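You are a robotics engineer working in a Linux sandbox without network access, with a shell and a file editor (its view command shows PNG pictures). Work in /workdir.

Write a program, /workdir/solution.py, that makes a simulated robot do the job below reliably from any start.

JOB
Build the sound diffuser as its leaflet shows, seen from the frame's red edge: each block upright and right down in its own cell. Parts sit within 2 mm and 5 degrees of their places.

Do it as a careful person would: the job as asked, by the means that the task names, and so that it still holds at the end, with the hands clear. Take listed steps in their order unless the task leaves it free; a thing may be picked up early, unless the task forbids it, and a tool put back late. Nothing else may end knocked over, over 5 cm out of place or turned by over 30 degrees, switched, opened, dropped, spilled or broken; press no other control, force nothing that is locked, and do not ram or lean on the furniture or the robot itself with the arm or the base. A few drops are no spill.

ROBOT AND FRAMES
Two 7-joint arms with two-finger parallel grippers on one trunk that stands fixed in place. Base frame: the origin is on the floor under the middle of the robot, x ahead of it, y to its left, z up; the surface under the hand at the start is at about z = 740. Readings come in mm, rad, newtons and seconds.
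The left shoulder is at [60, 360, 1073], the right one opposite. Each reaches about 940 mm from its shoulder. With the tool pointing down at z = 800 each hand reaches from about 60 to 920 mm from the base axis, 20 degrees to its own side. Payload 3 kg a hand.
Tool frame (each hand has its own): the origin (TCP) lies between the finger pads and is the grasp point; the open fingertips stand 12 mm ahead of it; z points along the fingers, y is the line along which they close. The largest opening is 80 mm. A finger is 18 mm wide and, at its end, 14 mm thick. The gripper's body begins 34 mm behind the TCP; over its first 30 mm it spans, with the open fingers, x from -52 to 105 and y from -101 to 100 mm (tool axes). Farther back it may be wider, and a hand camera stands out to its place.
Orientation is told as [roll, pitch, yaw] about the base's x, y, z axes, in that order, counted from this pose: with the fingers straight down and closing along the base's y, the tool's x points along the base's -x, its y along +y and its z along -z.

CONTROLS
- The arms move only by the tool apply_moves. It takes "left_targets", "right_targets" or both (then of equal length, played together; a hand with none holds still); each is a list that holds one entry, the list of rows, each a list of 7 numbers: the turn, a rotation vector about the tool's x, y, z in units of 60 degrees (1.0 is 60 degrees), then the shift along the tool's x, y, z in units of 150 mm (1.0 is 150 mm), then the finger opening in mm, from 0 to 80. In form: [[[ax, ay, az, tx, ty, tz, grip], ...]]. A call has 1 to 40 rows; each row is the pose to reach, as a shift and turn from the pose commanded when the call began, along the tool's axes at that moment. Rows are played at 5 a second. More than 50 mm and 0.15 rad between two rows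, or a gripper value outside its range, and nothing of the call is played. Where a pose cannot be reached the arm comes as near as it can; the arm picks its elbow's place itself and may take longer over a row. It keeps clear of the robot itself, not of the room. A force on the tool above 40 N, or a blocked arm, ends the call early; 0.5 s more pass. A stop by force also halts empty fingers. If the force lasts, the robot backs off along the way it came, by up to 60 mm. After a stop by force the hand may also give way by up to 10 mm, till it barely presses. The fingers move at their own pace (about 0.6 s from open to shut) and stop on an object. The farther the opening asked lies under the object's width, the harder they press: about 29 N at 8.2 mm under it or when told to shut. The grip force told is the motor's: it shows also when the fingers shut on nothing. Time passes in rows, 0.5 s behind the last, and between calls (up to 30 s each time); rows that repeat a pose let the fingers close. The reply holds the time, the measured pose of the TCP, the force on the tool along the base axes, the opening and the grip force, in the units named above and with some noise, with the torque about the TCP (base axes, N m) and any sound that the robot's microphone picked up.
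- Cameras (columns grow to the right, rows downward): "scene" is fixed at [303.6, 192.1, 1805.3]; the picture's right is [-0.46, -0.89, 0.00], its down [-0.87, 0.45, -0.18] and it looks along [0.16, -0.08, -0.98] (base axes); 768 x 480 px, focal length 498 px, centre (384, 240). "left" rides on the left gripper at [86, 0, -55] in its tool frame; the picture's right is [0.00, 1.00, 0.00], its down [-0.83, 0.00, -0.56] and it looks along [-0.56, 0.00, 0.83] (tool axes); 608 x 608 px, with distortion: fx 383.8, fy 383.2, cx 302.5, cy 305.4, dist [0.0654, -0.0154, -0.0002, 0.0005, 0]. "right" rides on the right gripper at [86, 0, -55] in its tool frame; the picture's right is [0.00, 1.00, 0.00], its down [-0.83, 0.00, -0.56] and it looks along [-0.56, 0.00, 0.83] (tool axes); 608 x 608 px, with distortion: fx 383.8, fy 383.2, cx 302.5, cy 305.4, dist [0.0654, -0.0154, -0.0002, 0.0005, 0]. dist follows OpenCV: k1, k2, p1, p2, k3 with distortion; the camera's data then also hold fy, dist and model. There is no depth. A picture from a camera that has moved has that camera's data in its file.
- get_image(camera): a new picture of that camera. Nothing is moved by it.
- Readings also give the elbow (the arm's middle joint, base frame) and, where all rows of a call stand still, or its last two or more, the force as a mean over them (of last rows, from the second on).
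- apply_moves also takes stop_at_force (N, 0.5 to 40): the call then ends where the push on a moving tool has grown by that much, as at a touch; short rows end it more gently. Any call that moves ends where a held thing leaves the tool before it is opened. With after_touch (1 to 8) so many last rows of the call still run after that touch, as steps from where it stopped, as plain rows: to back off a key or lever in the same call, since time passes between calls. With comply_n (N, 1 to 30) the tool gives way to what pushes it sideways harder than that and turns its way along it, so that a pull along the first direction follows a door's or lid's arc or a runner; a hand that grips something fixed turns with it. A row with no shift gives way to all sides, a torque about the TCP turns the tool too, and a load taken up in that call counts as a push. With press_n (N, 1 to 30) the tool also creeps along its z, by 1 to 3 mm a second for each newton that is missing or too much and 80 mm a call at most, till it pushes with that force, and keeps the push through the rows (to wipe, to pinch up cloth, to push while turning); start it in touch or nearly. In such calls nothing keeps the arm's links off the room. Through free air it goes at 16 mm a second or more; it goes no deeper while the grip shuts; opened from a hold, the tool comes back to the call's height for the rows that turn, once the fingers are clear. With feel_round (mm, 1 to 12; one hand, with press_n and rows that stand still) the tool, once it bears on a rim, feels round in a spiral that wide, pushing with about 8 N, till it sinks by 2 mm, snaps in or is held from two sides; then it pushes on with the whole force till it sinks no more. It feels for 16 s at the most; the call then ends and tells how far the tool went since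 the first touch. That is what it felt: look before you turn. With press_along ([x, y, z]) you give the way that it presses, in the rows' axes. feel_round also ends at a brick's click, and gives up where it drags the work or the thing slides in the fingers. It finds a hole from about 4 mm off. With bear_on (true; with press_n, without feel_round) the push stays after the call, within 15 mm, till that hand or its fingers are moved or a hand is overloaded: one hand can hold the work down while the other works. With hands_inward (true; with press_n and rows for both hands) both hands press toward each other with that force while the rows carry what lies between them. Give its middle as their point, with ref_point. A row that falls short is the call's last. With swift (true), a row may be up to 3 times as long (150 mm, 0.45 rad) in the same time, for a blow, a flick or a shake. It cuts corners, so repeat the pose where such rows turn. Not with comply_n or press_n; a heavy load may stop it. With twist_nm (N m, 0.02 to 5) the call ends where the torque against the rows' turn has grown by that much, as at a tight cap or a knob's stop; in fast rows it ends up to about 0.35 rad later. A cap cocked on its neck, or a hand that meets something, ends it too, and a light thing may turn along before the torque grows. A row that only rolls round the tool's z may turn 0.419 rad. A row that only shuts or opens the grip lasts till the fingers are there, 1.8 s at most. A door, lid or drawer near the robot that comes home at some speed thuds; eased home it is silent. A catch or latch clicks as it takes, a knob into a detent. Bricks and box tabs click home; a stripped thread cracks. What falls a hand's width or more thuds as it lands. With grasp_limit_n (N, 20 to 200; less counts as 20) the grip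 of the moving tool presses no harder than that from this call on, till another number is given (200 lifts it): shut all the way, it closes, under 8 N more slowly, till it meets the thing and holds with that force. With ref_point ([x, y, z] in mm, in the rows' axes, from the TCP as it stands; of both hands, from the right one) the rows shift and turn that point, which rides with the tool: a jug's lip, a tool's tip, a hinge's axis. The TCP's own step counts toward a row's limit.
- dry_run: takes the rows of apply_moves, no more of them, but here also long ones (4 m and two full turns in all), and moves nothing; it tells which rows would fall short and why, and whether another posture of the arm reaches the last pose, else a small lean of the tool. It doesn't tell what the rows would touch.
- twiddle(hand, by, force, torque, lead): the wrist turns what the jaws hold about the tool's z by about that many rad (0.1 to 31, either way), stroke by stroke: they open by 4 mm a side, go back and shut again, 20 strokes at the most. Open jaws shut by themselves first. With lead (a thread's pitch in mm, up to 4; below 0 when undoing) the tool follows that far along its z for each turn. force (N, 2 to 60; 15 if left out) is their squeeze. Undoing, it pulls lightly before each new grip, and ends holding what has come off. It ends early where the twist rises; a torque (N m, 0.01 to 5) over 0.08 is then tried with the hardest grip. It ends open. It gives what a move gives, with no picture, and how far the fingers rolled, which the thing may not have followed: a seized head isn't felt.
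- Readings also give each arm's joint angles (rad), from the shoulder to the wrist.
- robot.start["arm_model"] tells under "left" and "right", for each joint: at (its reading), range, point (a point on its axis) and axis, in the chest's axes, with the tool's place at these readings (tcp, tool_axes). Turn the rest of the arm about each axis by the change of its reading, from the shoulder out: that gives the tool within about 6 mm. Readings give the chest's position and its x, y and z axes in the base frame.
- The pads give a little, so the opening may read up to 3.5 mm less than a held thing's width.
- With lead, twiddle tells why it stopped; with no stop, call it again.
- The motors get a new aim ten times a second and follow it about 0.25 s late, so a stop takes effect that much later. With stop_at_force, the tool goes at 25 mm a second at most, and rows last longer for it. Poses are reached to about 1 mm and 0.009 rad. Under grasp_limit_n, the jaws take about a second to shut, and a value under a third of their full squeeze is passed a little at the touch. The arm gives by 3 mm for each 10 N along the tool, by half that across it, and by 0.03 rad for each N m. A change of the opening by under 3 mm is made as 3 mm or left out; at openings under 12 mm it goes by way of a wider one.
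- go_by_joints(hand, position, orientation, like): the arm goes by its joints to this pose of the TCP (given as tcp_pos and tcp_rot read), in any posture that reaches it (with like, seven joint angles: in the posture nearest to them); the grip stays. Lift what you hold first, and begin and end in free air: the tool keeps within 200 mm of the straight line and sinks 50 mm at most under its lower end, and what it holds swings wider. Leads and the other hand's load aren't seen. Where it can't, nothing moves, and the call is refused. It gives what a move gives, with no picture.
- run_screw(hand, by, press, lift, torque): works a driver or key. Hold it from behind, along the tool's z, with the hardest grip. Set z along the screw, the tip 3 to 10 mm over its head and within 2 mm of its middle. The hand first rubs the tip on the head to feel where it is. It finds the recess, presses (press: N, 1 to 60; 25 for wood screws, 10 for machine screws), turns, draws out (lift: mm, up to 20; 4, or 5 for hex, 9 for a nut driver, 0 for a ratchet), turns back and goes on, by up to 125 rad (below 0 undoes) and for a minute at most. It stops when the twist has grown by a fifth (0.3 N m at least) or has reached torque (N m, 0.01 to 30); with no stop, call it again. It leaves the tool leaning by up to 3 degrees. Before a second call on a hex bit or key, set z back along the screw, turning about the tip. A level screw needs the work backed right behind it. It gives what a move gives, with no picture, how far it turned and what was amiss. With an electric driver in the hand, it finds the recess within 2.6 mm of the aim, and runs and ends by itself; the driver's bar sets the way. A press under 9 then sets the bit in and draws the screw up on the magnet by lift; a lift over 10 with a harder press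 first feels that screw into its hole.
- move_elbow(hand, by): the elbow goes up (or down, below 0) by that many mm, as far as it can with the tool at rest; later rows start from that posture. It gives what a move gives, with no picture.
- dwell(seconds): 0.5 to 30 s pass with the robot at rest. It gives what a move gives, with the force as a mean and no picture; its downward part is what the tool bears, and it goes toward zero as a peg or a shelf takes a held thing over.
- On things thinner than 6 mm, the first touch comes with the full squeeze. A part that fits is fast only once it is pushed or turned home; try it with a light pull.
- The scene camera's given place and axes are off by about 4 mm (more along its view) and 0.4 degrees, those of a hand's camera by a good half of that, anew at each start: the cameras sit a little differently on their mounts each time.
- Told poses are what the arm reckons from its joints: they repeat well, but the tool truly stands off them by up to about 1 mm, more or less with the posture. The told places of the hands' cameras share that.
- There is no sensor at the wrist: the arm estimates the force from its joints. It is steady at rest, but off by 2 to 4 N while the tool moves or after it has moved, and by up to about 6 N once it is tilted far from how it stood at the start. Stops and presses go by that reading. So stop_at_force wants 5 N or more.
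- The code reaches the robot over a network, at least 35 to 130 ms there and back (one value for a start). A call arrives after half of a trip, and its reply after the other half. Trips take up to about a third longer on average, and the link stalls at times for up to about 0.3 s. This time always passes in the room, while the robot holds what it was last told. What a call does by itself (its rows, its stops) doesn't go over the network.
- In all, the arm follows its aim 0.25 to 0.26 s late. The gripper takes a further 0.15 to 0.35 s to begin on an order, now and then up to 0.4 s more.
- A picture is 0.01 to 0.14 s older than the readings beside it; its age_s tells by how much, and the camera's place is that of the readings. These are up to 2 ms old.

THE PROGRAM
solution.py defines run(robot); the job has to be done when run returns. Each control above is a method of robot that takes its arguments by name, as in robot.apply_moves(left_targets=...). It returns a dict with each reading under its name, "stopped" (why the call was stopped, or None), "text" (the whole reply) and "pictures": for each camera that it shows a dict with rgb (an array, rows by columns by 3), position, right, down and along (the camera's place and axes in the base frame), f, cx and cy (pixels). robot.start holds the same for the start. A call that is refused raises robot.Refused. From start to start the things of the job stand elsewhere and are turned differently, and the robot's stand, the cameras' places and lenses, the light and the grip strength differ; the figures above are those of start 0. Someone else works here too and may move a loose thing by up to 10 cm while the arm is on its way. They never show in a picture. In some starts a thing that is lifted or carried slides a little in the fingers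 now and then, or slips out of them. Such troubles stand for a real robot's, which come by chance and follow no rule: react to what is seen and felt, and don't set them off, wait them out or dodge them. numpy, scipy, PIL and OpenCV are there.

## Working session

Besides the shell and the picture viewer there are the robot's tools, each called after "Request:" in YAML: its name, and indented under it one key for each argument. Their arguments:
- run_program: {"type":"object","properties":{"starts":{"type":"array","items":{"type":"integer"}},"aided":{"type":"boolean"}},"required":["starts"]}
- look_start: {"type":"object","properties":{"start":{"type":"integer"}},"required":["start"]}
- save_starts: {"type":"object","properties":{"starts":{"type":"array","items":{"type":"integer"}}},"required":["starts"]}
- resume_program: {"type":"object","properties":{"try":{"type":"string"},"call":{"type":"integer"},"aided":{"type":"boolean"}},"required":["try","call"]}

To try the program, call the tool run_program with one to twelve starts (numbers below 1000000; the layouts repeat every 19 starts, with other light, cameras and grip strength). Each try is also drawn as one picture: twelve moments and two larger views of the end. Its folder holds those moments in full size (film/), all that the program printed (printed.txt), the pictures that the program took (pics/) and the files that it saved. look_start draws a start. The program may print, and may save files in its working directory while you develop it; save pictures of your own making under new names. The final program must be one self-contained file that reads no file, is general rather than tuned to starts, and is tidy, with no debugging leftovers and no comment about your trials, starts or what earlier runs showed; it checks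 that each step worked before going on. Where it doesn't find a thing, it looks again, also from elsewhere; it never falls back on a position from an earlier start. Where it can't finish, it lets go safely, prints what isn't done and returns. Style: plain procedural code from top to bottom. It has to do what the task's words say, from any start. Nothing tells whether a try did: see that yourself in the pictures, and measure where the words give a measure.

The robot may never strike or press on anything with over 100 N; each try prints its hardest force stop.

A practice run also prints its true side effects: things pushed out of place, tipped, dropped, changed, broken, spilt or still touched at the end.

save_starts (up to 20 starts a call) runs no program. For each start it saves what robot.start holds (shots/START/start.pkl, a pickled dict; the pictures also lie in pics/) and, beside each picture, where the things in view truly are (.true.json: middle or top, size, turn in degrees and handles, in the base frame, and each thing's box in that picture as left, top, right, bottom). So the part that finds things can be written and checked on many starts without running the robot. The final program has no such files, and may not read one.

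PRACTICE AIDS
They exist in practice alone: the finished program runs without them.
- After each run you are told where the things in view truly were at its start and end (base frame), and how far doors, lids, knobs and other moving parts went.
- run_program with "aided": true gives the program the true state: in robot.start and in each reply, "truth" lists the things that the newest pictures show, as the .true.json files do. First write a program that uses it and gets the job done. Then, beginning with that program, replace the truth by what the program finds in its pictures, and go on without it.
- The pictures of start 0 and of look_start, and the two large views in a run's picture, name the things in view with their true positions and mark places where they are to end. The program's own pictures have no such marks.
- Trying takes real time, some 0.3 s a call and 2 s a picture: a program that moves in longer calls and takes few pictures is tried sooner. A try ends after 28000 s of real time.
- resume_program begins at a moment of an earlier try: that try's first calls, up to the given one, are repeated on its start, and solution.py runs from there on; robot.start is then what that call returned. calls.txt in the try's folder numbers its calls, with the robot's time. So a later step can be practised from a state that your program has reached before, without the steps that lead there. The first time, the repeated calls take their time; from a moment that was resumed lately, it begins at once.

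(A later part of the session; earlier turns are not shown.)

View /workdir/tmp/a.png

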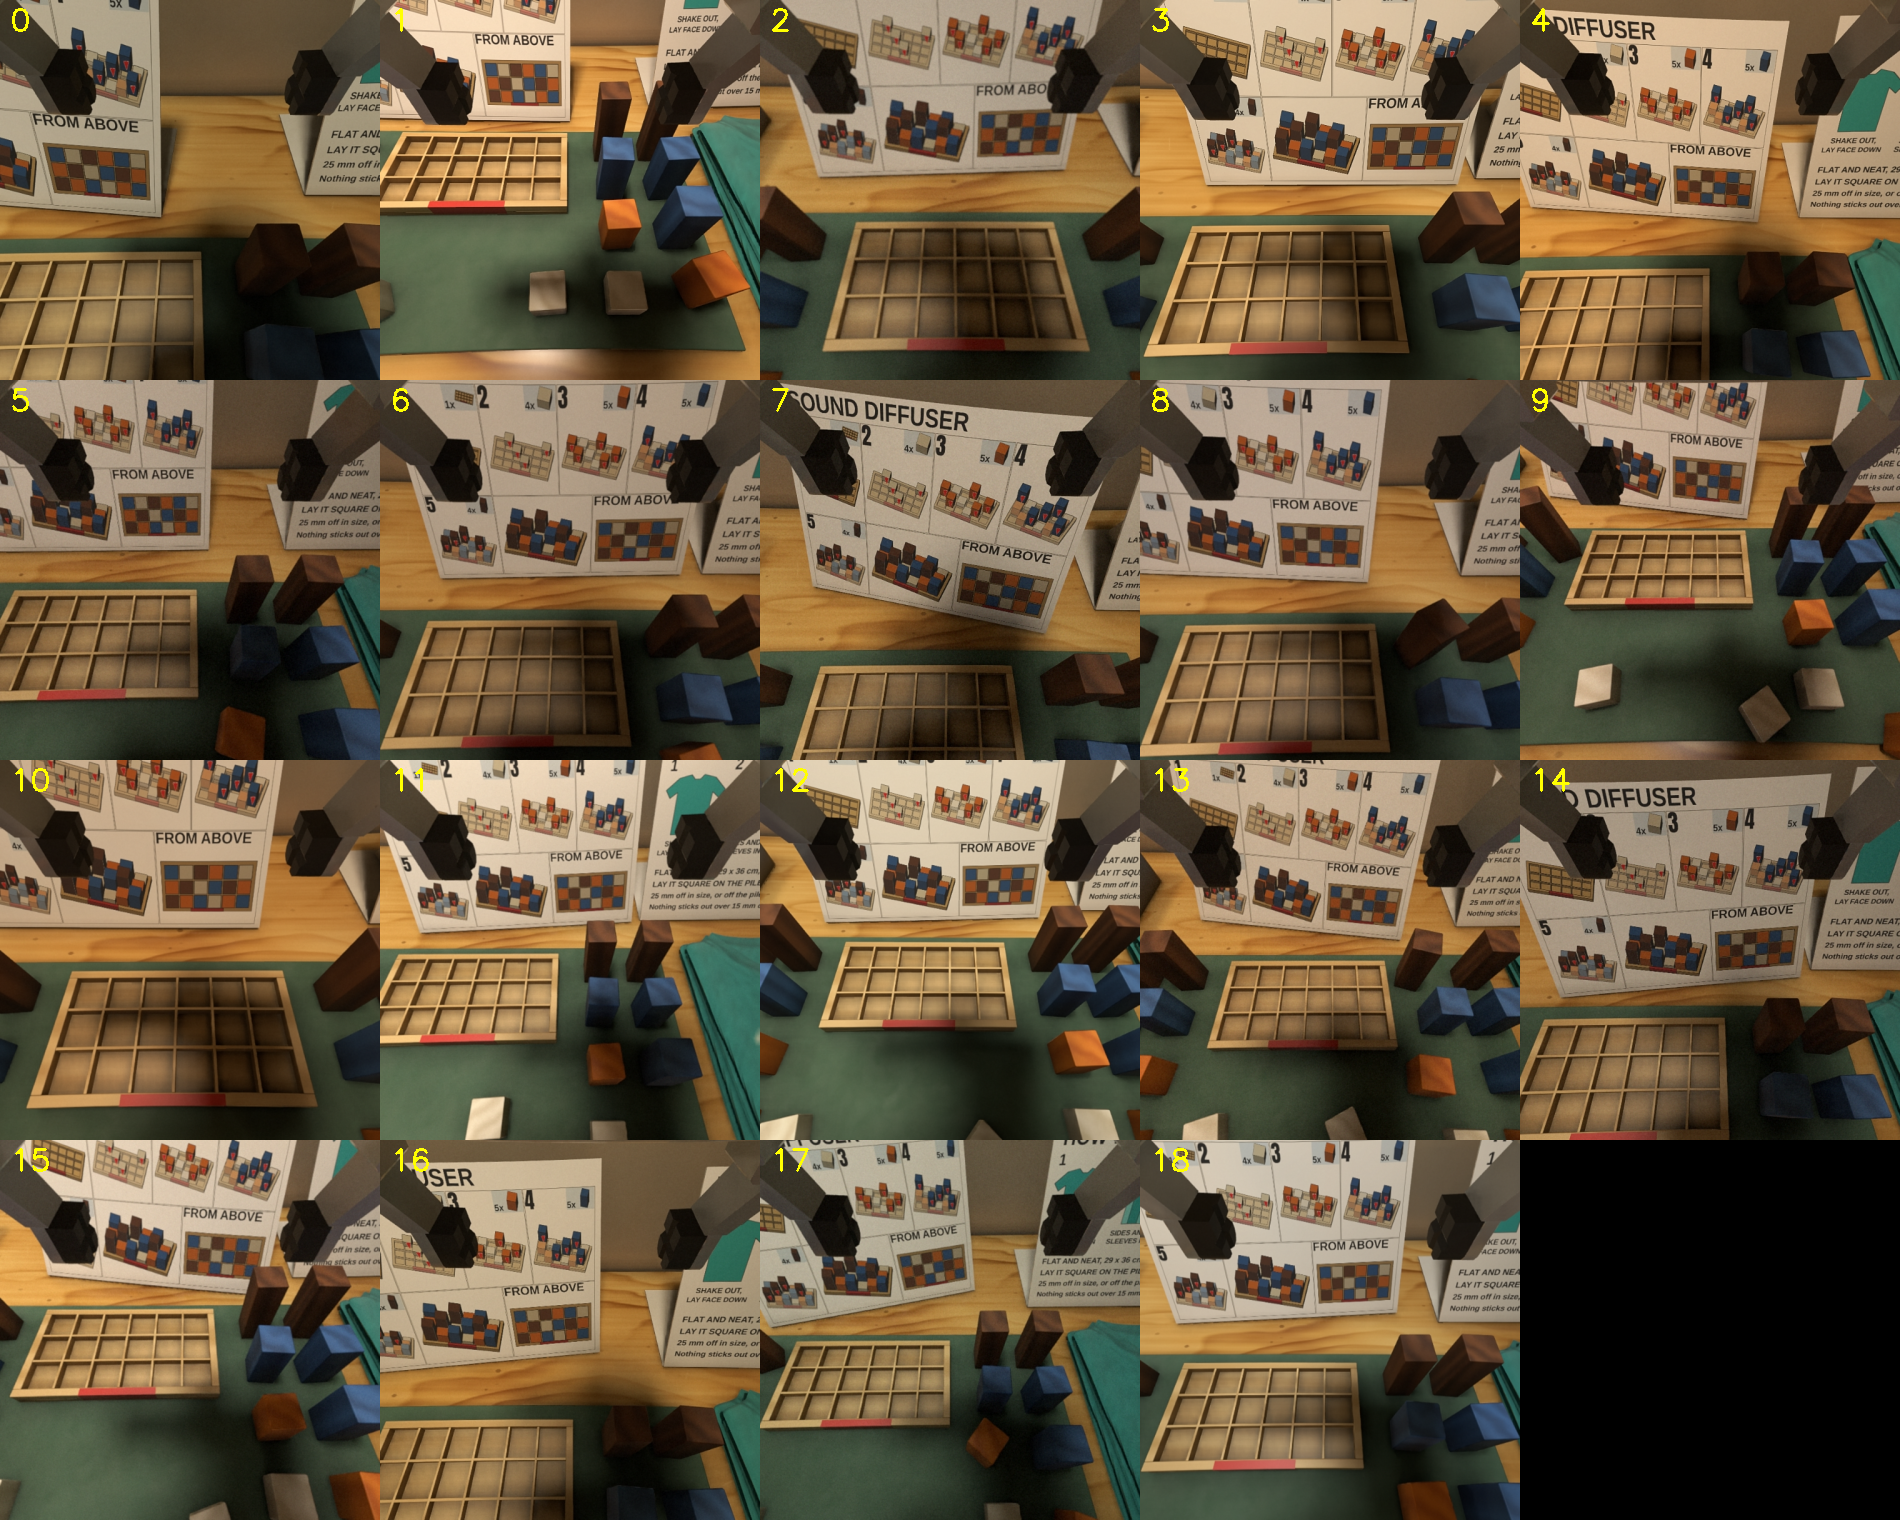

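```bash
cd /workdir; python3 -c "
import pickle,numpy as np
from scipy.spatial.transform import Rotation as Rot
np.set_printoptions(precision=2,suppress=True,linewidth=150)
P=pickle.load(open('runs/003_start0/pics.pkl','rb'))
for h,p,(t,R) in P:
    Rc=np.c_[p['right'],p['down'],p['along']]
    print(h,t,R.T@(p['position']-t),np.degrees(Rot.from_matrix(R.T@Rc).as_euler('xyz')),p['age_s'])
import cv2
cv2.imwrite('tmp/a.png',cv2.resize(P[6][1]['rgb'][150:420,100:500,::-1],None,fx=3,fy=3,interpolation=cv2.INTER_CUBIC))
"; cat runs/003_start0/pics/018_right.json; ls runs/003_start0/film
```

```text
right [ 449.8  -29.9 1080.2] [ 86.39  -0.5  -55.17] [-34.16  -0.02  90.05] 0.043
right [ 450.4  -30.  1050.2] [ 86.82  -0.75 -54.47] [-34.22   0.01  90.08] 0.027
right [519.7 -30.2 899.8] [ 86.59  -0.66 -55.27] [-34.25  -0.05  90.09] 0.054
right [519.7 -30.7 900.3] [ 86.47  -0.6  -54.78] [-34.31   0.09  90.08] 0.024
right [520.5 -30.1 919.9] [ 86.67   0.3  -54.65] [-34.27  -0.03  90.12] 0.031
right [520.5 -29.6 919.5] [ 86.14  -0.85 -54.97] [-34.18  -0.02  90.09] 0.026
right [539.9 -30.2 830.7] [ 86.52  -0.55 -54.81] [-34.2   -0.01  90.13] 0.022
right [599.6 -29.9 919.6] [ 86.39  -0.66 -54.97] [-34.2   -0.02  90.06] 0.053
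right [ 560.7   30.4 1000.2] [ 86.34  -0.63 -55.4 ] [-34.21  -0.05  90.12] 0.024
right [ 449.2 -249.5 1050.3] [ 86.81  -0.74 -54.55] [-34.22  -0.03  90.06] 0.053
left [ 419.4  200.1 1049.9] [ 85.9    0.51 -54.67] [-34.25   0.01  90.15] 0.032
left [330.1 287.5 900.6] [ 85.69   0.43 -54.77] [-34.27   0.02  90.06] 0.031
left [300.5 286.5 819.9] [ 85.86   0.34 -54.67] [-34.28  -0.05  90.09] 0.029
{"position": [453.0, -31.2, 884.9], "right": [0.0002, 1.0, 0.0048], "down": [0.8232, -0.0028, 0.5678], "along": [0.5678, 0.0038, -0.8231], "f": 383.8, "cx": 302.5, "cy": 305.4, "fy": 383.2, "dist": [0.0654, -0.0154, -0.0002, 0.0005, 0], "model": "radial", "age_s": 0.022}00_0s.png
01_5s.png
02_5s.png
03_11s.png
04_11s.png
05_16s.png
06_16s.png
07_21s.png
08_21s.png
09_26s.png
10_26s.png
11_28s.png
```

View /workdir/tmp/a.png

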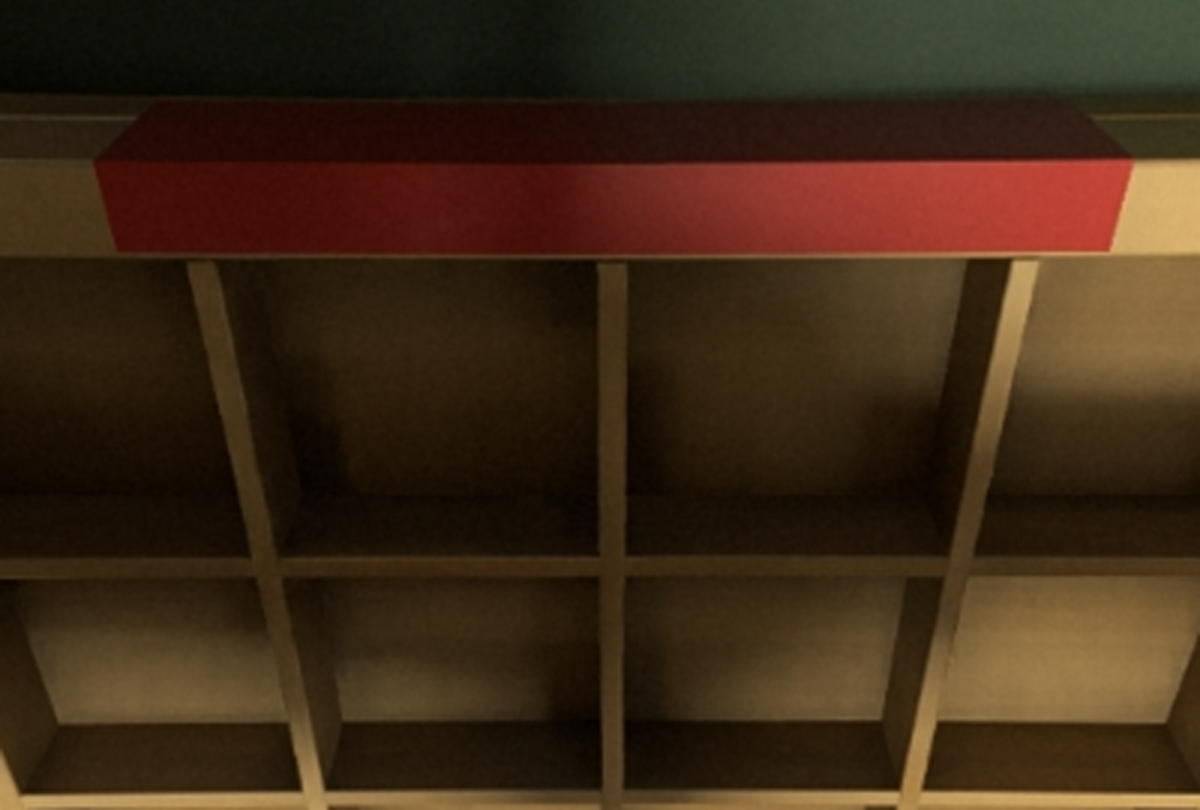

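View /workdir/runs/003_start0/film.png

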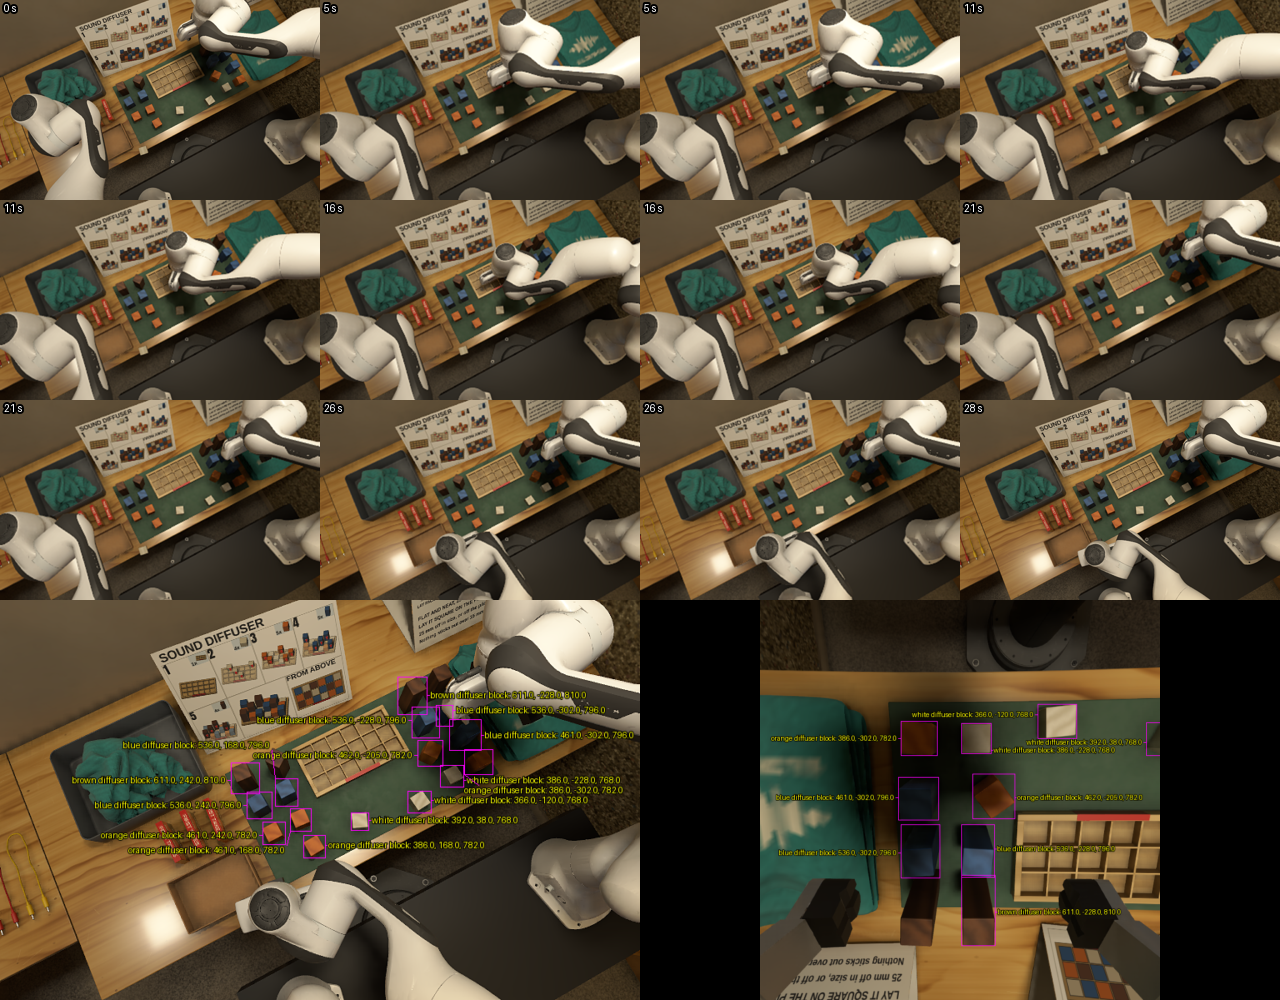

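```bash
cd /workdir; mkdir -p dev; cat > dev/lib.py <<'E'
import numpy as np, cv2, pickle
from scipy.spatial.transform import Rotation as Rot
np.set_printoptions(precision=2,suppress=True,linewidth=170)
def cam(p):
    return dict(R=np.c_[p['right'],p['down'],p['along']],t=np.array(p['position'],float),K=np.array([[p['f'],0,p['cx']],[0,p.get('fy',p['f']),p['cy']],[0,0,1]]),d=np.array(p.get('dist',np.zeros(5)),float))
def proj(c,P):
    q=(np.asarray(P,float)-c['t'])@c['R']; x=q[...,0]/q[...,2]; y=q[...,1]/q[...,2]; r=x*x+y*y
    k1,k2,p1,p2,k3=c['d']; g=1+k1*r+k2*r*r+k3*r**3
    return np.stack([c['K'][0,0]*(x*g+2*p1*x*y+p2*(r+2*x*x))+c['K'][0,2],c['K'][1,1]*(y*g+p1*(r+2*y*y)+2*p2*x*y)+c['K'][1,2]],-1)
def back(c,uv,z):
    n=cv2.undistortPoints(np.array(uv,float).reshape(-1,1,2),c['K'],c['d']).reshape(-1,2)
    d=np.c_[n,np.ones(len(n))]@c['R'].T
    return c['t']+d*((z-c['t'][2])/d[:,2])[:,None]
def ortho(c,img,x0,x1,y0,y1,z,s):
    X,Y=np.meshgrid(np.arange(x1,x0,-1/s),np.arange(y1,y0,-1/s),indexing='ij')
    uv=proj(c,np.stack([X,Y,X*0+z],-1)).astype(np.float32)
    return cv2.remap(img,uv[...,0],uv[...,1],cv2.INTER_CUBIC)
E
cat > dev/t1.py <<'E'
from lib import *
P=pickle.load(open('runs/003_start0/pics.pkl','rb'))
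# outer corners in views 2,3,4,5
c=cam(P[2][1])
for z in (765,770,775): print(z,back(c,[[15,196],[600,193],[105,405],[511,404],[200,197],[411,196]],z))
c=cam(P[0][1])
for z in (765,770,775): print(z,back(c,[[165,208],[445,208],[189,326],[421,326]],z))
ims=[ortho(cam(P[i][1]),P[i][1]['rgb'],470,650,-190,130,770,3)[:,:,::-1] for i in (2,4,7)]
cv2.imwrite('tmp/a.png',np.vstack(ims))
E
python3 dev/t1.py
```

```text
765 [[ 497.53 -171.49  765.  ]
 [ 497.42  113.    765.  ]
 [ 648.53 -172.64  765.  ]
 [ 648.28  116.02  765.  ]
 [ 497.11  -82.15  765.  ]
 [ 497.11   22.89  765.  ]]
770 [[ 495.83 -167.78  770.  ]
 [ 495.72  109.22  770.  ]
 [ 642.86 -168.9   770.  ]
 [ 642.61  112.16  770.  ]
 [ 495.42  -80.8   770.  ]
 [ 495.42   21.48  770.  ]]
775 [[ 494.13 -164.07  775.  ]
 [ 494.02  105.44  775.  ]
 [ 637.18 -165.16  775.  ]
 [ 636.94  108.3   775.  ]
 [ 493.73  -79.44  775.  ]
 [ 493.73   20.07  775.  ]]
765 [[ 499.16 -166.14  765.  ]
 [ 499.49  109.57  765.  ]
 [ 645.56 -167.53  765.  ]
 [ 645.69  111.83  765.  ]]
770 [[ 497.33 -164.31  770.  ]
 [ 497.65  107.68  770.  ]
 [ 641.75 -165.67  770.  ]
 [ 641.88  109.91  770.  ]]
775 [[ 495.49 -162.48  775.  ]
 [ 495.81  105.79  775.  ]
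 [ 637.93 -163.82  775.  ]
 [ 638.07  107.99  775.  ]]
```

View /workdir/tmp/a.png

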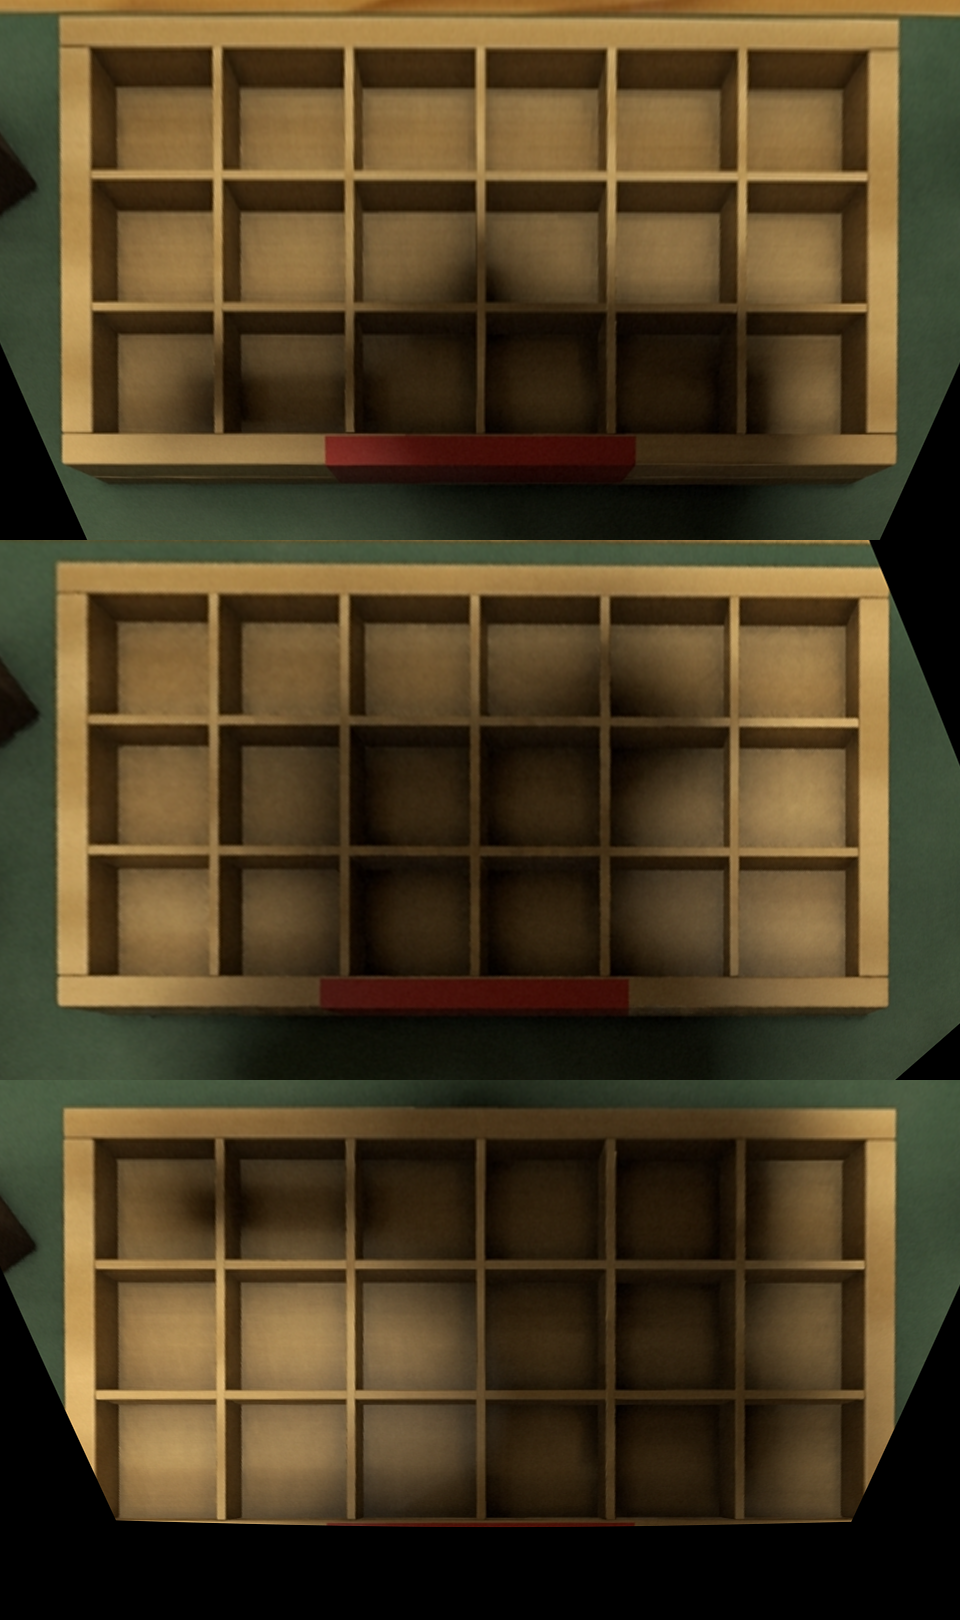

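```bash
cd /workdir; cat > dev/t2.py <<'E'
from lib import *
from scipy.optimize import least_squares
from scipy.ndimage import map_coordinates
import sys
P=pickle.load(open('runs/003_start0/pics.pkl','rb'))[:9]
def edges(g):
    pitch,th,rim,dz,fl=g
    E=[] # point, dir, outward normal (dark side), kind
    for i in range(3):
        for j in range(6):
            cx,cy=(i-1)*pitch,(j-2.5)*pitch; h=(pitch-th)/2
            for n in ([1,0],[-1,0],[0,1],[0,-1]):
                n=np.array(n); d=np.array([-n[1],n[0]])
                isrim=(n[0]==1 and i==2) or (n[0]==-1 and i==0) or (n[1]==1 and j==5) or (n[1]==-1 and j==0)
                for s in (-.55,0,.55):
                    p=np.array([cx,cy])+n*h+d*s*h
                    E.append([*p,0 if isrim else dz,*d,0,*(-n),0,0 if isrim else 1])
                    E.append([*p,fl,*d,0,*(-n),0,3])
    X,Y=1.5*pitch-th/2+rim,3*pitch-th/2+rim
    for s in np.linspace(-.95,.95,20):
        for k in (1,-1):
            E.append([k*X,s*Y,0,0,1,0,k,0,0,2]); E.append([s*X,k*Y,0,1,0,0,0,k,0,2])
    return np.array(E)
def model(x,v,extra=None):
    E=edges(x[12:17]); R=Rot.from_rotvec(x[3:6]).as_matrix()
    c=cam(P[v][1]); c['t']=c['t']+c['R']@x[6:9]; c['R']=c['R']@Rot.from_rotvec(x[9:12]).as_matrix()
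    c['K']=c['K'].copy(); c['K'][0,0]*=1+x[17]; c['K'][1,1]*=1+x[17]
    if extra is not None: c['t']=c['t']+extra[:3]; c['R']=c['R']@Rot.from_rotvec(extra[3:]).as_matrix()
    return c,E[:,:3]@R.T+x[:3],E[:,3:6]@R.T,E[:,6:9]@R.T,E[:,9]
G=[cv2.GaussianBlur(np.log(p[1]['rgb'][...,0].astype(np.float32)+10),(0,0),.7) for p in P]
x=np.array([568,-30,772,0,0,0, 0,0,0,0,0,0, 42.7,3,10,0,-17,0.])
ex=np.zeros((9,6))
for it,rng in enumerate([8,6,4,3,2,2,2]):
    obs=[]
    for v in range(len(P)):
        c,p,d,n,k=model(x,v,ex[v]); u=proj(c,p); t=proj(c,p+d*.5)-u; t/=np.linalg.norm(t,axis=1)[:,None]
        nn=np.c_[-t[:,1],t[:,0]]; nn*=np.sign((nn*(proj(c,p+n*.5)-u)).sum(1))[:,None]
        s=np.arange(-rng-1,rng+1.01,.25)
        pr=np.mean([map_coordinates(G[v],(u[:,None]+nn[:,None]*s[None,:,None]+t[:,None]*a)[...,::-1].transpose(2,0,1),order=1) for a in (-3,-1.5,0,1.5,3)],0)
        gr=pr[:,:-8]-pr[:,8:]; gr[k==3]*=-1; s=s[4:-4]
        b=gr.argmax(1); m=gr.max(1)
        ok=(m>.15)&(b>0)&(b<len(s)-1)&(u>8).all(1)&(u<600).all(1)&~((u[:,1]>415)&(abs(u[:,0]-303)>140))
        ok&=(k!=3)|((((c['t']-p)*n).sum(1)/(c['t'][2]-p[:,2])>.25)&(it>2))
        i=np.nonzero(ok)[0]; bb=b[i]; a0,a1,a2=gr[i,bb-1],gr[i,bb],gr[i,bb+1]
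        off=s[bb]+.25*.5*(a0-a2)/(a0-2*a1+a2-1e-9)
        obs.append((i,u[i]+nn[i]*off[:,None],nn[i]))
    def res(z):
        x=z[:18]; ex=z[18:].reshape(9,6); r=[]
        for v,(i,q,nn) in enumerate(obs):
            c,p,*_=model(x,v,ex[v]); r.append(((proj(c,p[i])-q)*nn).sum(1))
        return np.concatenate(r+[x[6:9]/3,x[9:12]/.005,x[3:5]/.001,[x[17]/1e-4],(ex/np.array([.3]*3+[.001]*3)).ravel(),[(x[16]+17)/30]])
    s=least_squares(res,np.r_[x,ex.ravel()],loss='soft_l1',f_scale=.5,x_scale='jac',max_nfev=6); x=s.x[:18]; ex=s.x[18:].reshape(9,6)
    print(it,len(s.fun),np.median(abs(s.fun)),x[:3],np.degrees(x[3:6]),x[6:9],np.degrees(x[9:12]),x[12:17],x[17]*100)
print(ex[:,:3],np.degrees(ex[:,3:]))
E
time python3 dev/t2.py
```

```text
0 2302 0.4836588959603103 [567.78 -29.99 772.1 ] [ 0.04 -0.06 -0.02] [-0.02  0.05  0.64] [-0.   -0.01 -0.  ] [ 42.76   2.88  10.2    0.03 -17.  ] 0.006813785850613455
1 2223 0.42523831751748575 [567.79 -29.99 772.11] [ 0.04 -0.08 -0.02] [-0.01  0.04  0.64] [ 0.   -0.01 -0.  ] [ 42.76   2.88  10.2    0.04 -17.  ] 0.006433174695122783
2 2228 0.17974466562714048 [567.72 -30.04 772.17] [ 0.19 -0.43  0.03] [0.05 0.09 0.9 ] [ 0.02 -0.02 -0.01] [ 42.73   3.11  10.11   0.03 -17.  ] -0.002343633301566943
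3 2598 0.2129955944213544 [567.72 -30.04 772.18] [ 0.19 -0.44  0.03] [0.05 0.08 0.91] [ 0.02 -0.02 -0.01] [ 42.73   3.1   10.11   0.01 -14.84] -0.0012009977291587027
4 2752 0.1960217098275017 [567.72 -30.04 772.18] [ 0.19 -0.45  0.03] [0.05 0.08 0.92] [ 0.03 -0.02 -0.01] [ 42.73   3.09  10.1   -0.01 -13.57] 8.78808587745128e-07
5 2836 0.14138037934469838 [565.69 -30.25 772.42] [ 0.01 -0.04 -0.03] [0.6 0.2 2.2] [ 0.42 -0.22 -0.07] [ 42.4    3.07  10.05   0.12 -12.97] 0.0003741752807850246
6 2835 0.14857251078474354 [564.93 -30.23 772.79] [ 0.01 -0.04 -0.06] [ 0.71 -0.1   1.75] [ 0.42 -0.24 -0.04] [ 42.3    3.06  10.03   0.11 -12.93] 0.00027730860355399897
[[ 0.01  0.01  0.06]
 [ 0.09 -0.01  0.13]
 [-0.12  0.04 -0.34]
 [ 0.02 -0.05 -0.17]
 [-0.12 -0.02  0.28]
 [-0.09  0.03  0.07]
 [ 0.09 -0.05 -0.05]
 [-0.13  0.04  0.12]
 [ 0.24  0.01 -0.02]] [[-0.01  0.   -0.  ]
 [ 0.    0.01  0.01]
 [-0.02  0.   -0.02]
 [ 0.03 -0.02 -0.03]
 [ 0.02  0.01 -0.  ]
 [ 0.02 -0.01 -0.  ]
 [-0.01 -0.01 -0.  ]
 [ 0.    0.    0.01]
 [-0.01  0.    0.02]]
real	0m27.166s
user	0m28.813s
sys	0m0.084s
```

```bash
cd /workdir; cat >> dev/lib.py <<'E'
def gn(res,x,nrob,scale=.5,iters=4,eps=1e-4):
    x=np.array(x,float)
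    for _ in range(iters):
        r=res(x); J=np.stack([(res(x+eps*e)-r)/eps for e in np.eye(len(x))],1)
        w=np.ones(len(r)); d=np.zeros(len(x))
        for _ in range(6):
            e=r+J@d; w[:nrob]=1/(1+(e[:nrob]/scale)**2)
            H=J.T@(J*w[:,None]); d=-np.linalg.solve(H,J.T@(w*r))
        x+=d
    return x,res(x),np.linalg.inv(H)
E
python3 - <<'E'
s=open('/workdir/dev/t2.py').read()
s=s.replace("s=least_squares(res,np.r_[x,ex.ravel()],loss='soft_l1',f_scale=.5,x_scale='jac',max_nfev=6); x=s.x[:18]; ex=s.x[18:].reshape(9,6)","z,fun,C=gn(res,np.r_[x,ex.ravel()],sum(len(o[0]) for o in obs),iters=2); x=z[:18]; ex=z[18:].reshape(9,6)").replace('s.fun','fun')
s=s.replace("[x[17]/1e-4]","[x[17]/float(sys.argv[1])]")
s+="print(np.sqrt(np.diag(C))[:18])"
open('/workdir/dev/t2.py','w').write(s)
E
python3 dev/t2.py 1e-4 | tail -22;  python3 dev/t2.py 1e-2 | tail -21 | head -2
```

```text
3 2573 0.14478544820365633 [564.9  -30.2  772.75] [ 0.01 -0.03 -0.05] [ 0.71 -0.17  1.9 ] [ 0.42 -0.24 -0.05] [ 42.28   3.06  10.03   0.07 -12.97] 0.00025080055830974834
4 2834 0.14713638639866022 [564.9  -30.19 772.76] [ 0.01 -0.03 -0.05] [ 0.72 -0.15  1.87] [ 0.42 -0.24 -0.05] [ 42.28   3.06  10.02   0.09 -12.93] 0.00031293478100085216
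5 2837 0.1468182794390196 [564.9  -30.19 772.77] [ 0.01 -0.03 -0.05] [ 0.72 -0.15  1.87] [ 0.42 -0.24 -0.05] [ 42.28   3.06  10.02   0.1  -12.93] 0.00031767528312954326
6 2837 0.14692512013395673 [564.9  -30.19 772.77] [ 0.01 -0.03 -0.05] [ 0.72 -0.15  1.87] [ 0.42 -0.24 -0.05] [ 42.28   3.06  10.02   0.1  -12.93] 0.00031772766244429654
[[ 0.05  0.01  0.03]
 [ 0.08 -0.01  0.02]
 [-0.07  0.03 -0.27]
 [ 0.03 -0.06 -0.16]
 [-0.12 -0.01  0.24]
 [-0.1   0.03  0.07]
 [ 0.11 -0.04 -0.01]
 [-0.14  0.05  0.13]
 [ 0.16  0.   -0.04]] [[-0.01  0.    0.  ]
 [-0.01  0.01  0.01]
 [-0.    0.   -0.02]
 [ 0.03 -0.02 -0.02]
 [ 0.01  0.01  0.  ]
 [ 0.02 -0.01 -0.  ]
 [-0.01 -0.01 -0.  ]
 [ 0.01  0.01  0.01]
 [-0.02  0.    0.02]]
[0.37 0.38 0.89 0.   0.   0.   0.42 0.49 0.72 0.   0.   0.   0.06 0.04 0.04 0.07 0.08 0.  ]
4 2836 0.14670692157111795 [564.84 -30.18 772.95] [ 0.01 -0.03 -0.05] [ 0.72 -0.15  1.63] [ 0.41 -0.24 -0.05] [ 42.24   3.06  10.01   0.1  -12.91] 0.12338250418841262
5 2836 0.14684651246005276 [564.84 -30.19 772.96] [ 0.01 -0.03 -0.05] [ 0.72 -0.15  1.62] [ 0.41 -0.24 -0.05] [ 42.24   3.06  10.01   0.1  -12.92] 0.12465707565156962
```

```bash
cd /workdir; sed "s/^def edges(g):/Rm=Rot.from_euler('xyz',[-34.2,0,90],degrees=True).as_matrix()\nfor h,p,(t,R) in P:\n    p['position']=t+R@[86,0,-55]; p['right'],p['down'],p['along']=(R@Rm).T\ndef edges(g):/" dev/t2.py > dev/t2b.py; python3 dev/t2b.py 1e-4 | tail -19
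cat > solution.py <<'E'
import numpy as np, pickle, time
from scipy.spatial.transform import Rotation as Rot
R0=np.diag([-1.,1,-1])
def run(robot):
    S={'r':robot.start}
    def pose(h):
        r=S['r']; return np.array(r[h+'_tcp_pos']), Rot.from_euler('xyz',r[h+'_tcp_rot']).as_matrix()@R0
    def go(h,p,rpy,grip=80,step=40,hold=1,**kw):
        p0,Ra=pose(h); Rb=Rot.from_euler('xyz',rpy,degrees=True).as_matrix()@R0
        d=Ra.T@(np.array(p)-p0); w=Rot.from_matrix(Ra.T@Rb).as_rotvec()
        n=int(max(np.linalg.norm(d)/step,np.linalg.norm(w)/.13))+1
        rows=[list(w*k/n/(np.pi/3))+list(d*k/n/150)+[grip] for k in list(range(1,n+1))+[n]*hold]
        t=time.time()
        r=robot.apply_moves(**{h+'_targets':[rows]},**kw); S['r']=r
        print(h,p,rpy,'err',(np.array(r[h+'_tcp_pos'])-p).round(1),(np.array(r[h+'_tcp_rot'])-np.radians(rpy)).round(3),r['stopped'],r['time'],r[h+'_ft_force'],r[h+'_grip_width'],r[h+'_grip_force'],round(time.time()-t,2))
        return r
    pics=[]
    def snap(h):
        r=robot.get_image(camera=h); pics.append((h,r['pictures'][h],pose(h))); return r
    go('left',[480,480,1080],[0,0,0])
    h='right'
    go(h,[386,-228,900],[0,0,0],55); snap(h)
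    go(h,[386,-228,800],[0,0,0],55)
    go(h,[386,-228,782],[0,0,0],55,stop_at_force=8); snap(h)
    print(go(h,[386,-228,782],[0,0,0],0,hold=0)['text']); snap(h)
    go(h,[386,-228,900],[0,0,0],0); snap(h)
    T=[565-42.3,-30-21.15,812]
    go(h,[T[0]-50,T[1],900],[0,0,0],0)
    for i in range(5): go(h,T,[0,0,0],0)
    snap(h)
    for d in (.3,.6,.9,.6,.3,0):
        go(h,[T[0]+d,T[1]-d,T[2]],[0,0,0],0)
    r=robot.dwell(seconds=1); print(r['text'])
    T[2]=807
    go(h,T,[0,0,0],0); snap(h)
    T[2]=790
    print(go(h,T,[0,0,0],0,step=3,stop_at_force=6)['text']); snap(h)
    p=list(pose(h)[0])
    go(h,p,[0,0,0],50,hold=0); snap(h)
    go(h,[p[0],p[1],900],[0,0,0],60); snap(h)
    go(h,[550,-228,950],[0,0,0],55); snap(h)
    go(h,[611,-228,900],[0,0,0],55)
    go(h,[611,-228,862],[0,0,0],55,stop_at_force=8); snap(h)
    go(h,[611,-228,862],[0,0,0],0,hold=0); snap(h)
    go(h,[611,-228,1000],[0,0,0],0); snap(h)
    T=[565,-30-63.45-42.3+42.3,900]
    go(h,[T[0],T[1],1000],[0,0,0],0); snap(h)
    for i in range(4): go(h,T,[0,0,0],0)
    snap(h)
    T[2]=870
    print(go(h,T,[0,0,0],0,step=3,stop_at_force=6)['text']); snap(h)
    print(robot.apply_moves(right_targets=[[[0,0,0,0,0,0,0]]*3],press_n=10,feel_round=3)['text']); S['r']=robot.dwell(seconds=.5); snap(h)
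    p=list(pose(h)[0])
    go(h,p,[0,0,0],50,hold=0); snap(h)
    go(h,[p[0],p[1],950],[0,0,0],60); snap(h)
    pickle.dump(pics,open('pics.pkl','wb'))
E
```

```text
6 2835 0.14853815950001428 [565.64 -29.8  773.09] [-0.01 -0.02  0.08] [0.35 0.25 1.9 ] [ 0.42 -0.25 -0.1 ] [ 42.24   3.06  10.01   0.11 -12.91] 0.0002917173328537738
[[ 0.02  0.03 -0.05]
 [-0.05 -0.12 -0.06]
 [-0.06 -0.09 -0.01]
 [ 0.2   0.04 -0.03]
 [-0.17  0.04  0.16]
 [-0.1   0.12  0.03]
 [ 0.1  -0.07 -0.15]
 [-0.09  0.1   0.05]
 [ 0.14 -0.06  0.05]] [[ 0.01  0.01 -0.02]
 [ 0.03 -0.02  0.01]
 [-0.03 -0.01 -0.03]
 [-0.02  0.01  0.  ]
 [ 0.    0.02  0.01]
 [ 0.03 -0.01 -0.01]
 [ 0.01 -0.01  0.02]
 [ 0.01  0.02 -0.01]
 [-0.02 -0.02  0.02]]
[0.36 0.38 0.88 0.   0.   0.   0.41 0.49 0.71 0.   0.   0.   0.06 0.04 0.04 0.07 0.08 0.  ]
```

Request:
run_program:
  starts: [0]

```text
start 0: the program ran to its end; ended at 71 s after 57 calls; force stops 0; side effects: none; picture: runs/004_start0/film.png
truly, at the start (base frame, mm): white diffuser block middle [392.0, 38.0, 768.0], turned 67.0 degrees; white diffuser block middle [366.0, -120.0, 768.0], turned -175.0 degrees; white diffuser block middle [301.0, 287.0, 759.0], turned 81.0 degrees; white diffuser block middle [386.0, -228.0, 768.0], turned -90.0 degrees; orange diffuser block middle [386.0, 168.0, 782.0], turned -87.0 degrees; orange diffuser block middle [386.0, -302.0, 782.0], turned -93.0 degrees; orange diffuser block middle [461.0, 242.0, 782.0], turned -90.0 degrees; orange diffuser block middle [462.0, -205.0, 782.0], turned 127.0 degrees; orange diffuser block middle [461.0, 168.0, 782.0], turned -94.0 degrees; blue diffuser block middle [461.0, -302.0, 796.0], turned -90.0 degrees; blue diffuser block middle [536.0,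 242.0, 796.0], turned -87.0 degrees; blue diffuser block middle [536.0, -228.0, 796.0], turned -94.0 degrees; blue diffuser block middle [536.0, 168.0, 796.0], turned -90.0 degrees; blue diffuser block middle [536.0, -302.0, 796.0], turned -87.0 degrees; brown diffuser block middle [611.0, 242.0, 810.0], turned -94.0 degrees; brown diffuser block middle [611.0, -228.0, 810.0], turned -90.0 degrees
truly, at the end (base frame, mm): white diffuser block middle [392.0, 38.0, 768.0], turned 67.0 degrees; white diffuser block middle [366.0, -120.0, 768.0], turned -175.0 degrees; white diffuser block middle [301.0, 287.0, 759.0], turned 81.0 degrees; white diffuser block middle [523.0, -52.0, 777.0], turned -90.0 degrees; orange diffuser block middle [386.0, 168.0, 782.0], turned -87.0 degrees; orange diffuser block middle [386.0, -302.0, 782.0], turned -93.0 degrees; orange diffuser block middle [461.0, 242.0, 782.0], turned -90.0 degrees; orange diffuser block middle [462.0, -205.0, 782.0], turned 127.0 degrees; orange diffuser block middle [461.0, 168.0, 782.0], turned -94.0 degrees; blue diffuser block middle [536.0, 242.0, 796.0], turned -87.0 degrees; blue diffuser block middle [536.0, -228.0, 796.0], turned -94.0 degrees; blue diffuser block middle [536.0, 168.0, 796.0], turned -90.0 degrees; brown diffuser block middle [611.0, 242.0, 810.0], turned -94.0 degrees; brown diffuser block middle [566.0, -94.0, 819.0], turned -90.0 degrees; brown diffuser block middle [605.0, 155.0, 810.0], turned -54.0 degrees; brown diffuser block middle [611.0, -302.0, 810.0], turned -94.0 degrees
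] [0, 0, 0] err [-0.2  0.2 -0.2] [-0.004  0.     0.002] None 46.1 [0.1, 0.0, -0.3] 37.8 28.5 0.76
right [565, -93.45, 870] [0, 0, 0] err [ 0.2 -0.5  1.6] [ 0.    -0.003 -0.005] stopped in row 11 (right hand): the force on the tool changed by as much as was asked; the commanded pose now lies on the row's line, as far along as the tool got 49.1 [0.1, -1.0, 0.3] 37.8 29.4 1.8
time: 49.1
left_tcp_pos: [479.8, 479.7, 1080.0]
left_tcp_rot: [0.0, -0.002, 0.002]
left_ft_force: [0.3, -1.0, -0.9]
left_moment: [0.34, 0.0, 0.03]
left_grip_width: 80.1
left_grip_force: 0.0
left_joint angles: [-0.236, -0.342, -0.04, 2.412, -0.014, 1.07, -0.264]
left_elbow: [32.0, 356.9, 1398.1]
right_tcp_pos: [565.2, -93.9, 871.6]
right_tcp_rot: [0.0, -0.003, -0.005]
right_ft_force: [0.1, -1.0, 0.3]
right_moment: [0.14, 0.12, 0.17]
right_grip_width: 37.8
right_grip_force: 29.4
right_joint angles: [0.293, 0.368, 0.19, 2.147, -0.117, 0.634, 0.571]
right_elbow: [237.0, -290.1, 1339.1]
right joints allow a turn about the tool's z of: [2.269, -4.712]
chest position: [-0.1, 0.1, 1073.1]
chest axes: [[1.0, 0.0, 0.0], [0.0, 1.0, 0.0], [0.0, 0.0, 1.0]]
stopped in row 11 (right hand): the force on the tool changed by as much as was asked; the commanded pose now lies on the row's line, as far along as the tool got
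time: 66.4
left_tcp_pos: [479.6, 479.6, 1080.1]
left_tcp_rot: [0.0, -0.002, 0.002]
left_ft_force: [-0.1, -1.5, -1.2]
left_mean force: [0.24, -0.84, -1.05]
left_moment: [0.48, -0.01, 0.05]
left_grip_width: 80.1
left_grip_force: 0.0
left_joint angles: [-0.236, -0.342, -0.04, 2.412, -0.014, 1.07, -0.264]
left_elbow: [32.0, 356.9, 1398.1]
right_tcp_pos: [567.4, -93.1, 870.6]
right_tcp_rot: [0.002, -0.002, 0.003]
right_ft_force: [-3.5, 1.1, 7.0]
right_mean force: [-0.34, -0.95, 7.02]
right_moment: [0.15, 0.28, 0.22]
right_grip_width: 37.8
right_grip_force: 29.2
right_joint angles: [0.295, 0.377, 0.187, 2.136, -0.113, 0.635, 0.557]
right_elbow: [239.0, -289.0, 1336.8]
right joints allow a turn about the tool's z of: [2.269, -4.712]
the right tool went since the first touch: [1.9, 0.3, -0.7]
chest position: [-0.3, 0.1, 1073.1]
chest axes: [[1.0, 0.0, 0.0002], [0.0, 1.0, 0.0], [-0.0002, 0.0, 1.0]]
right [np.float64(567.5), np.float64(-93.2), np.float64(870.6)] [0, 0, 0] err [ 0.2 -1.2 -3.2] [ 0.002 -0.002  0.002] None 69.4 [0.2, -1.1, 0.7] 49.7 0.1 1.0
right [np.float64(567.5), np.float64(-93.2), 950] [0, 0, 0] err [-0.2 -0.1  0.6] [-0.005 -0.003  0.004] None 70.9 [0.1, -0.3, -1.2] 59.8 0.0 0.41
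```

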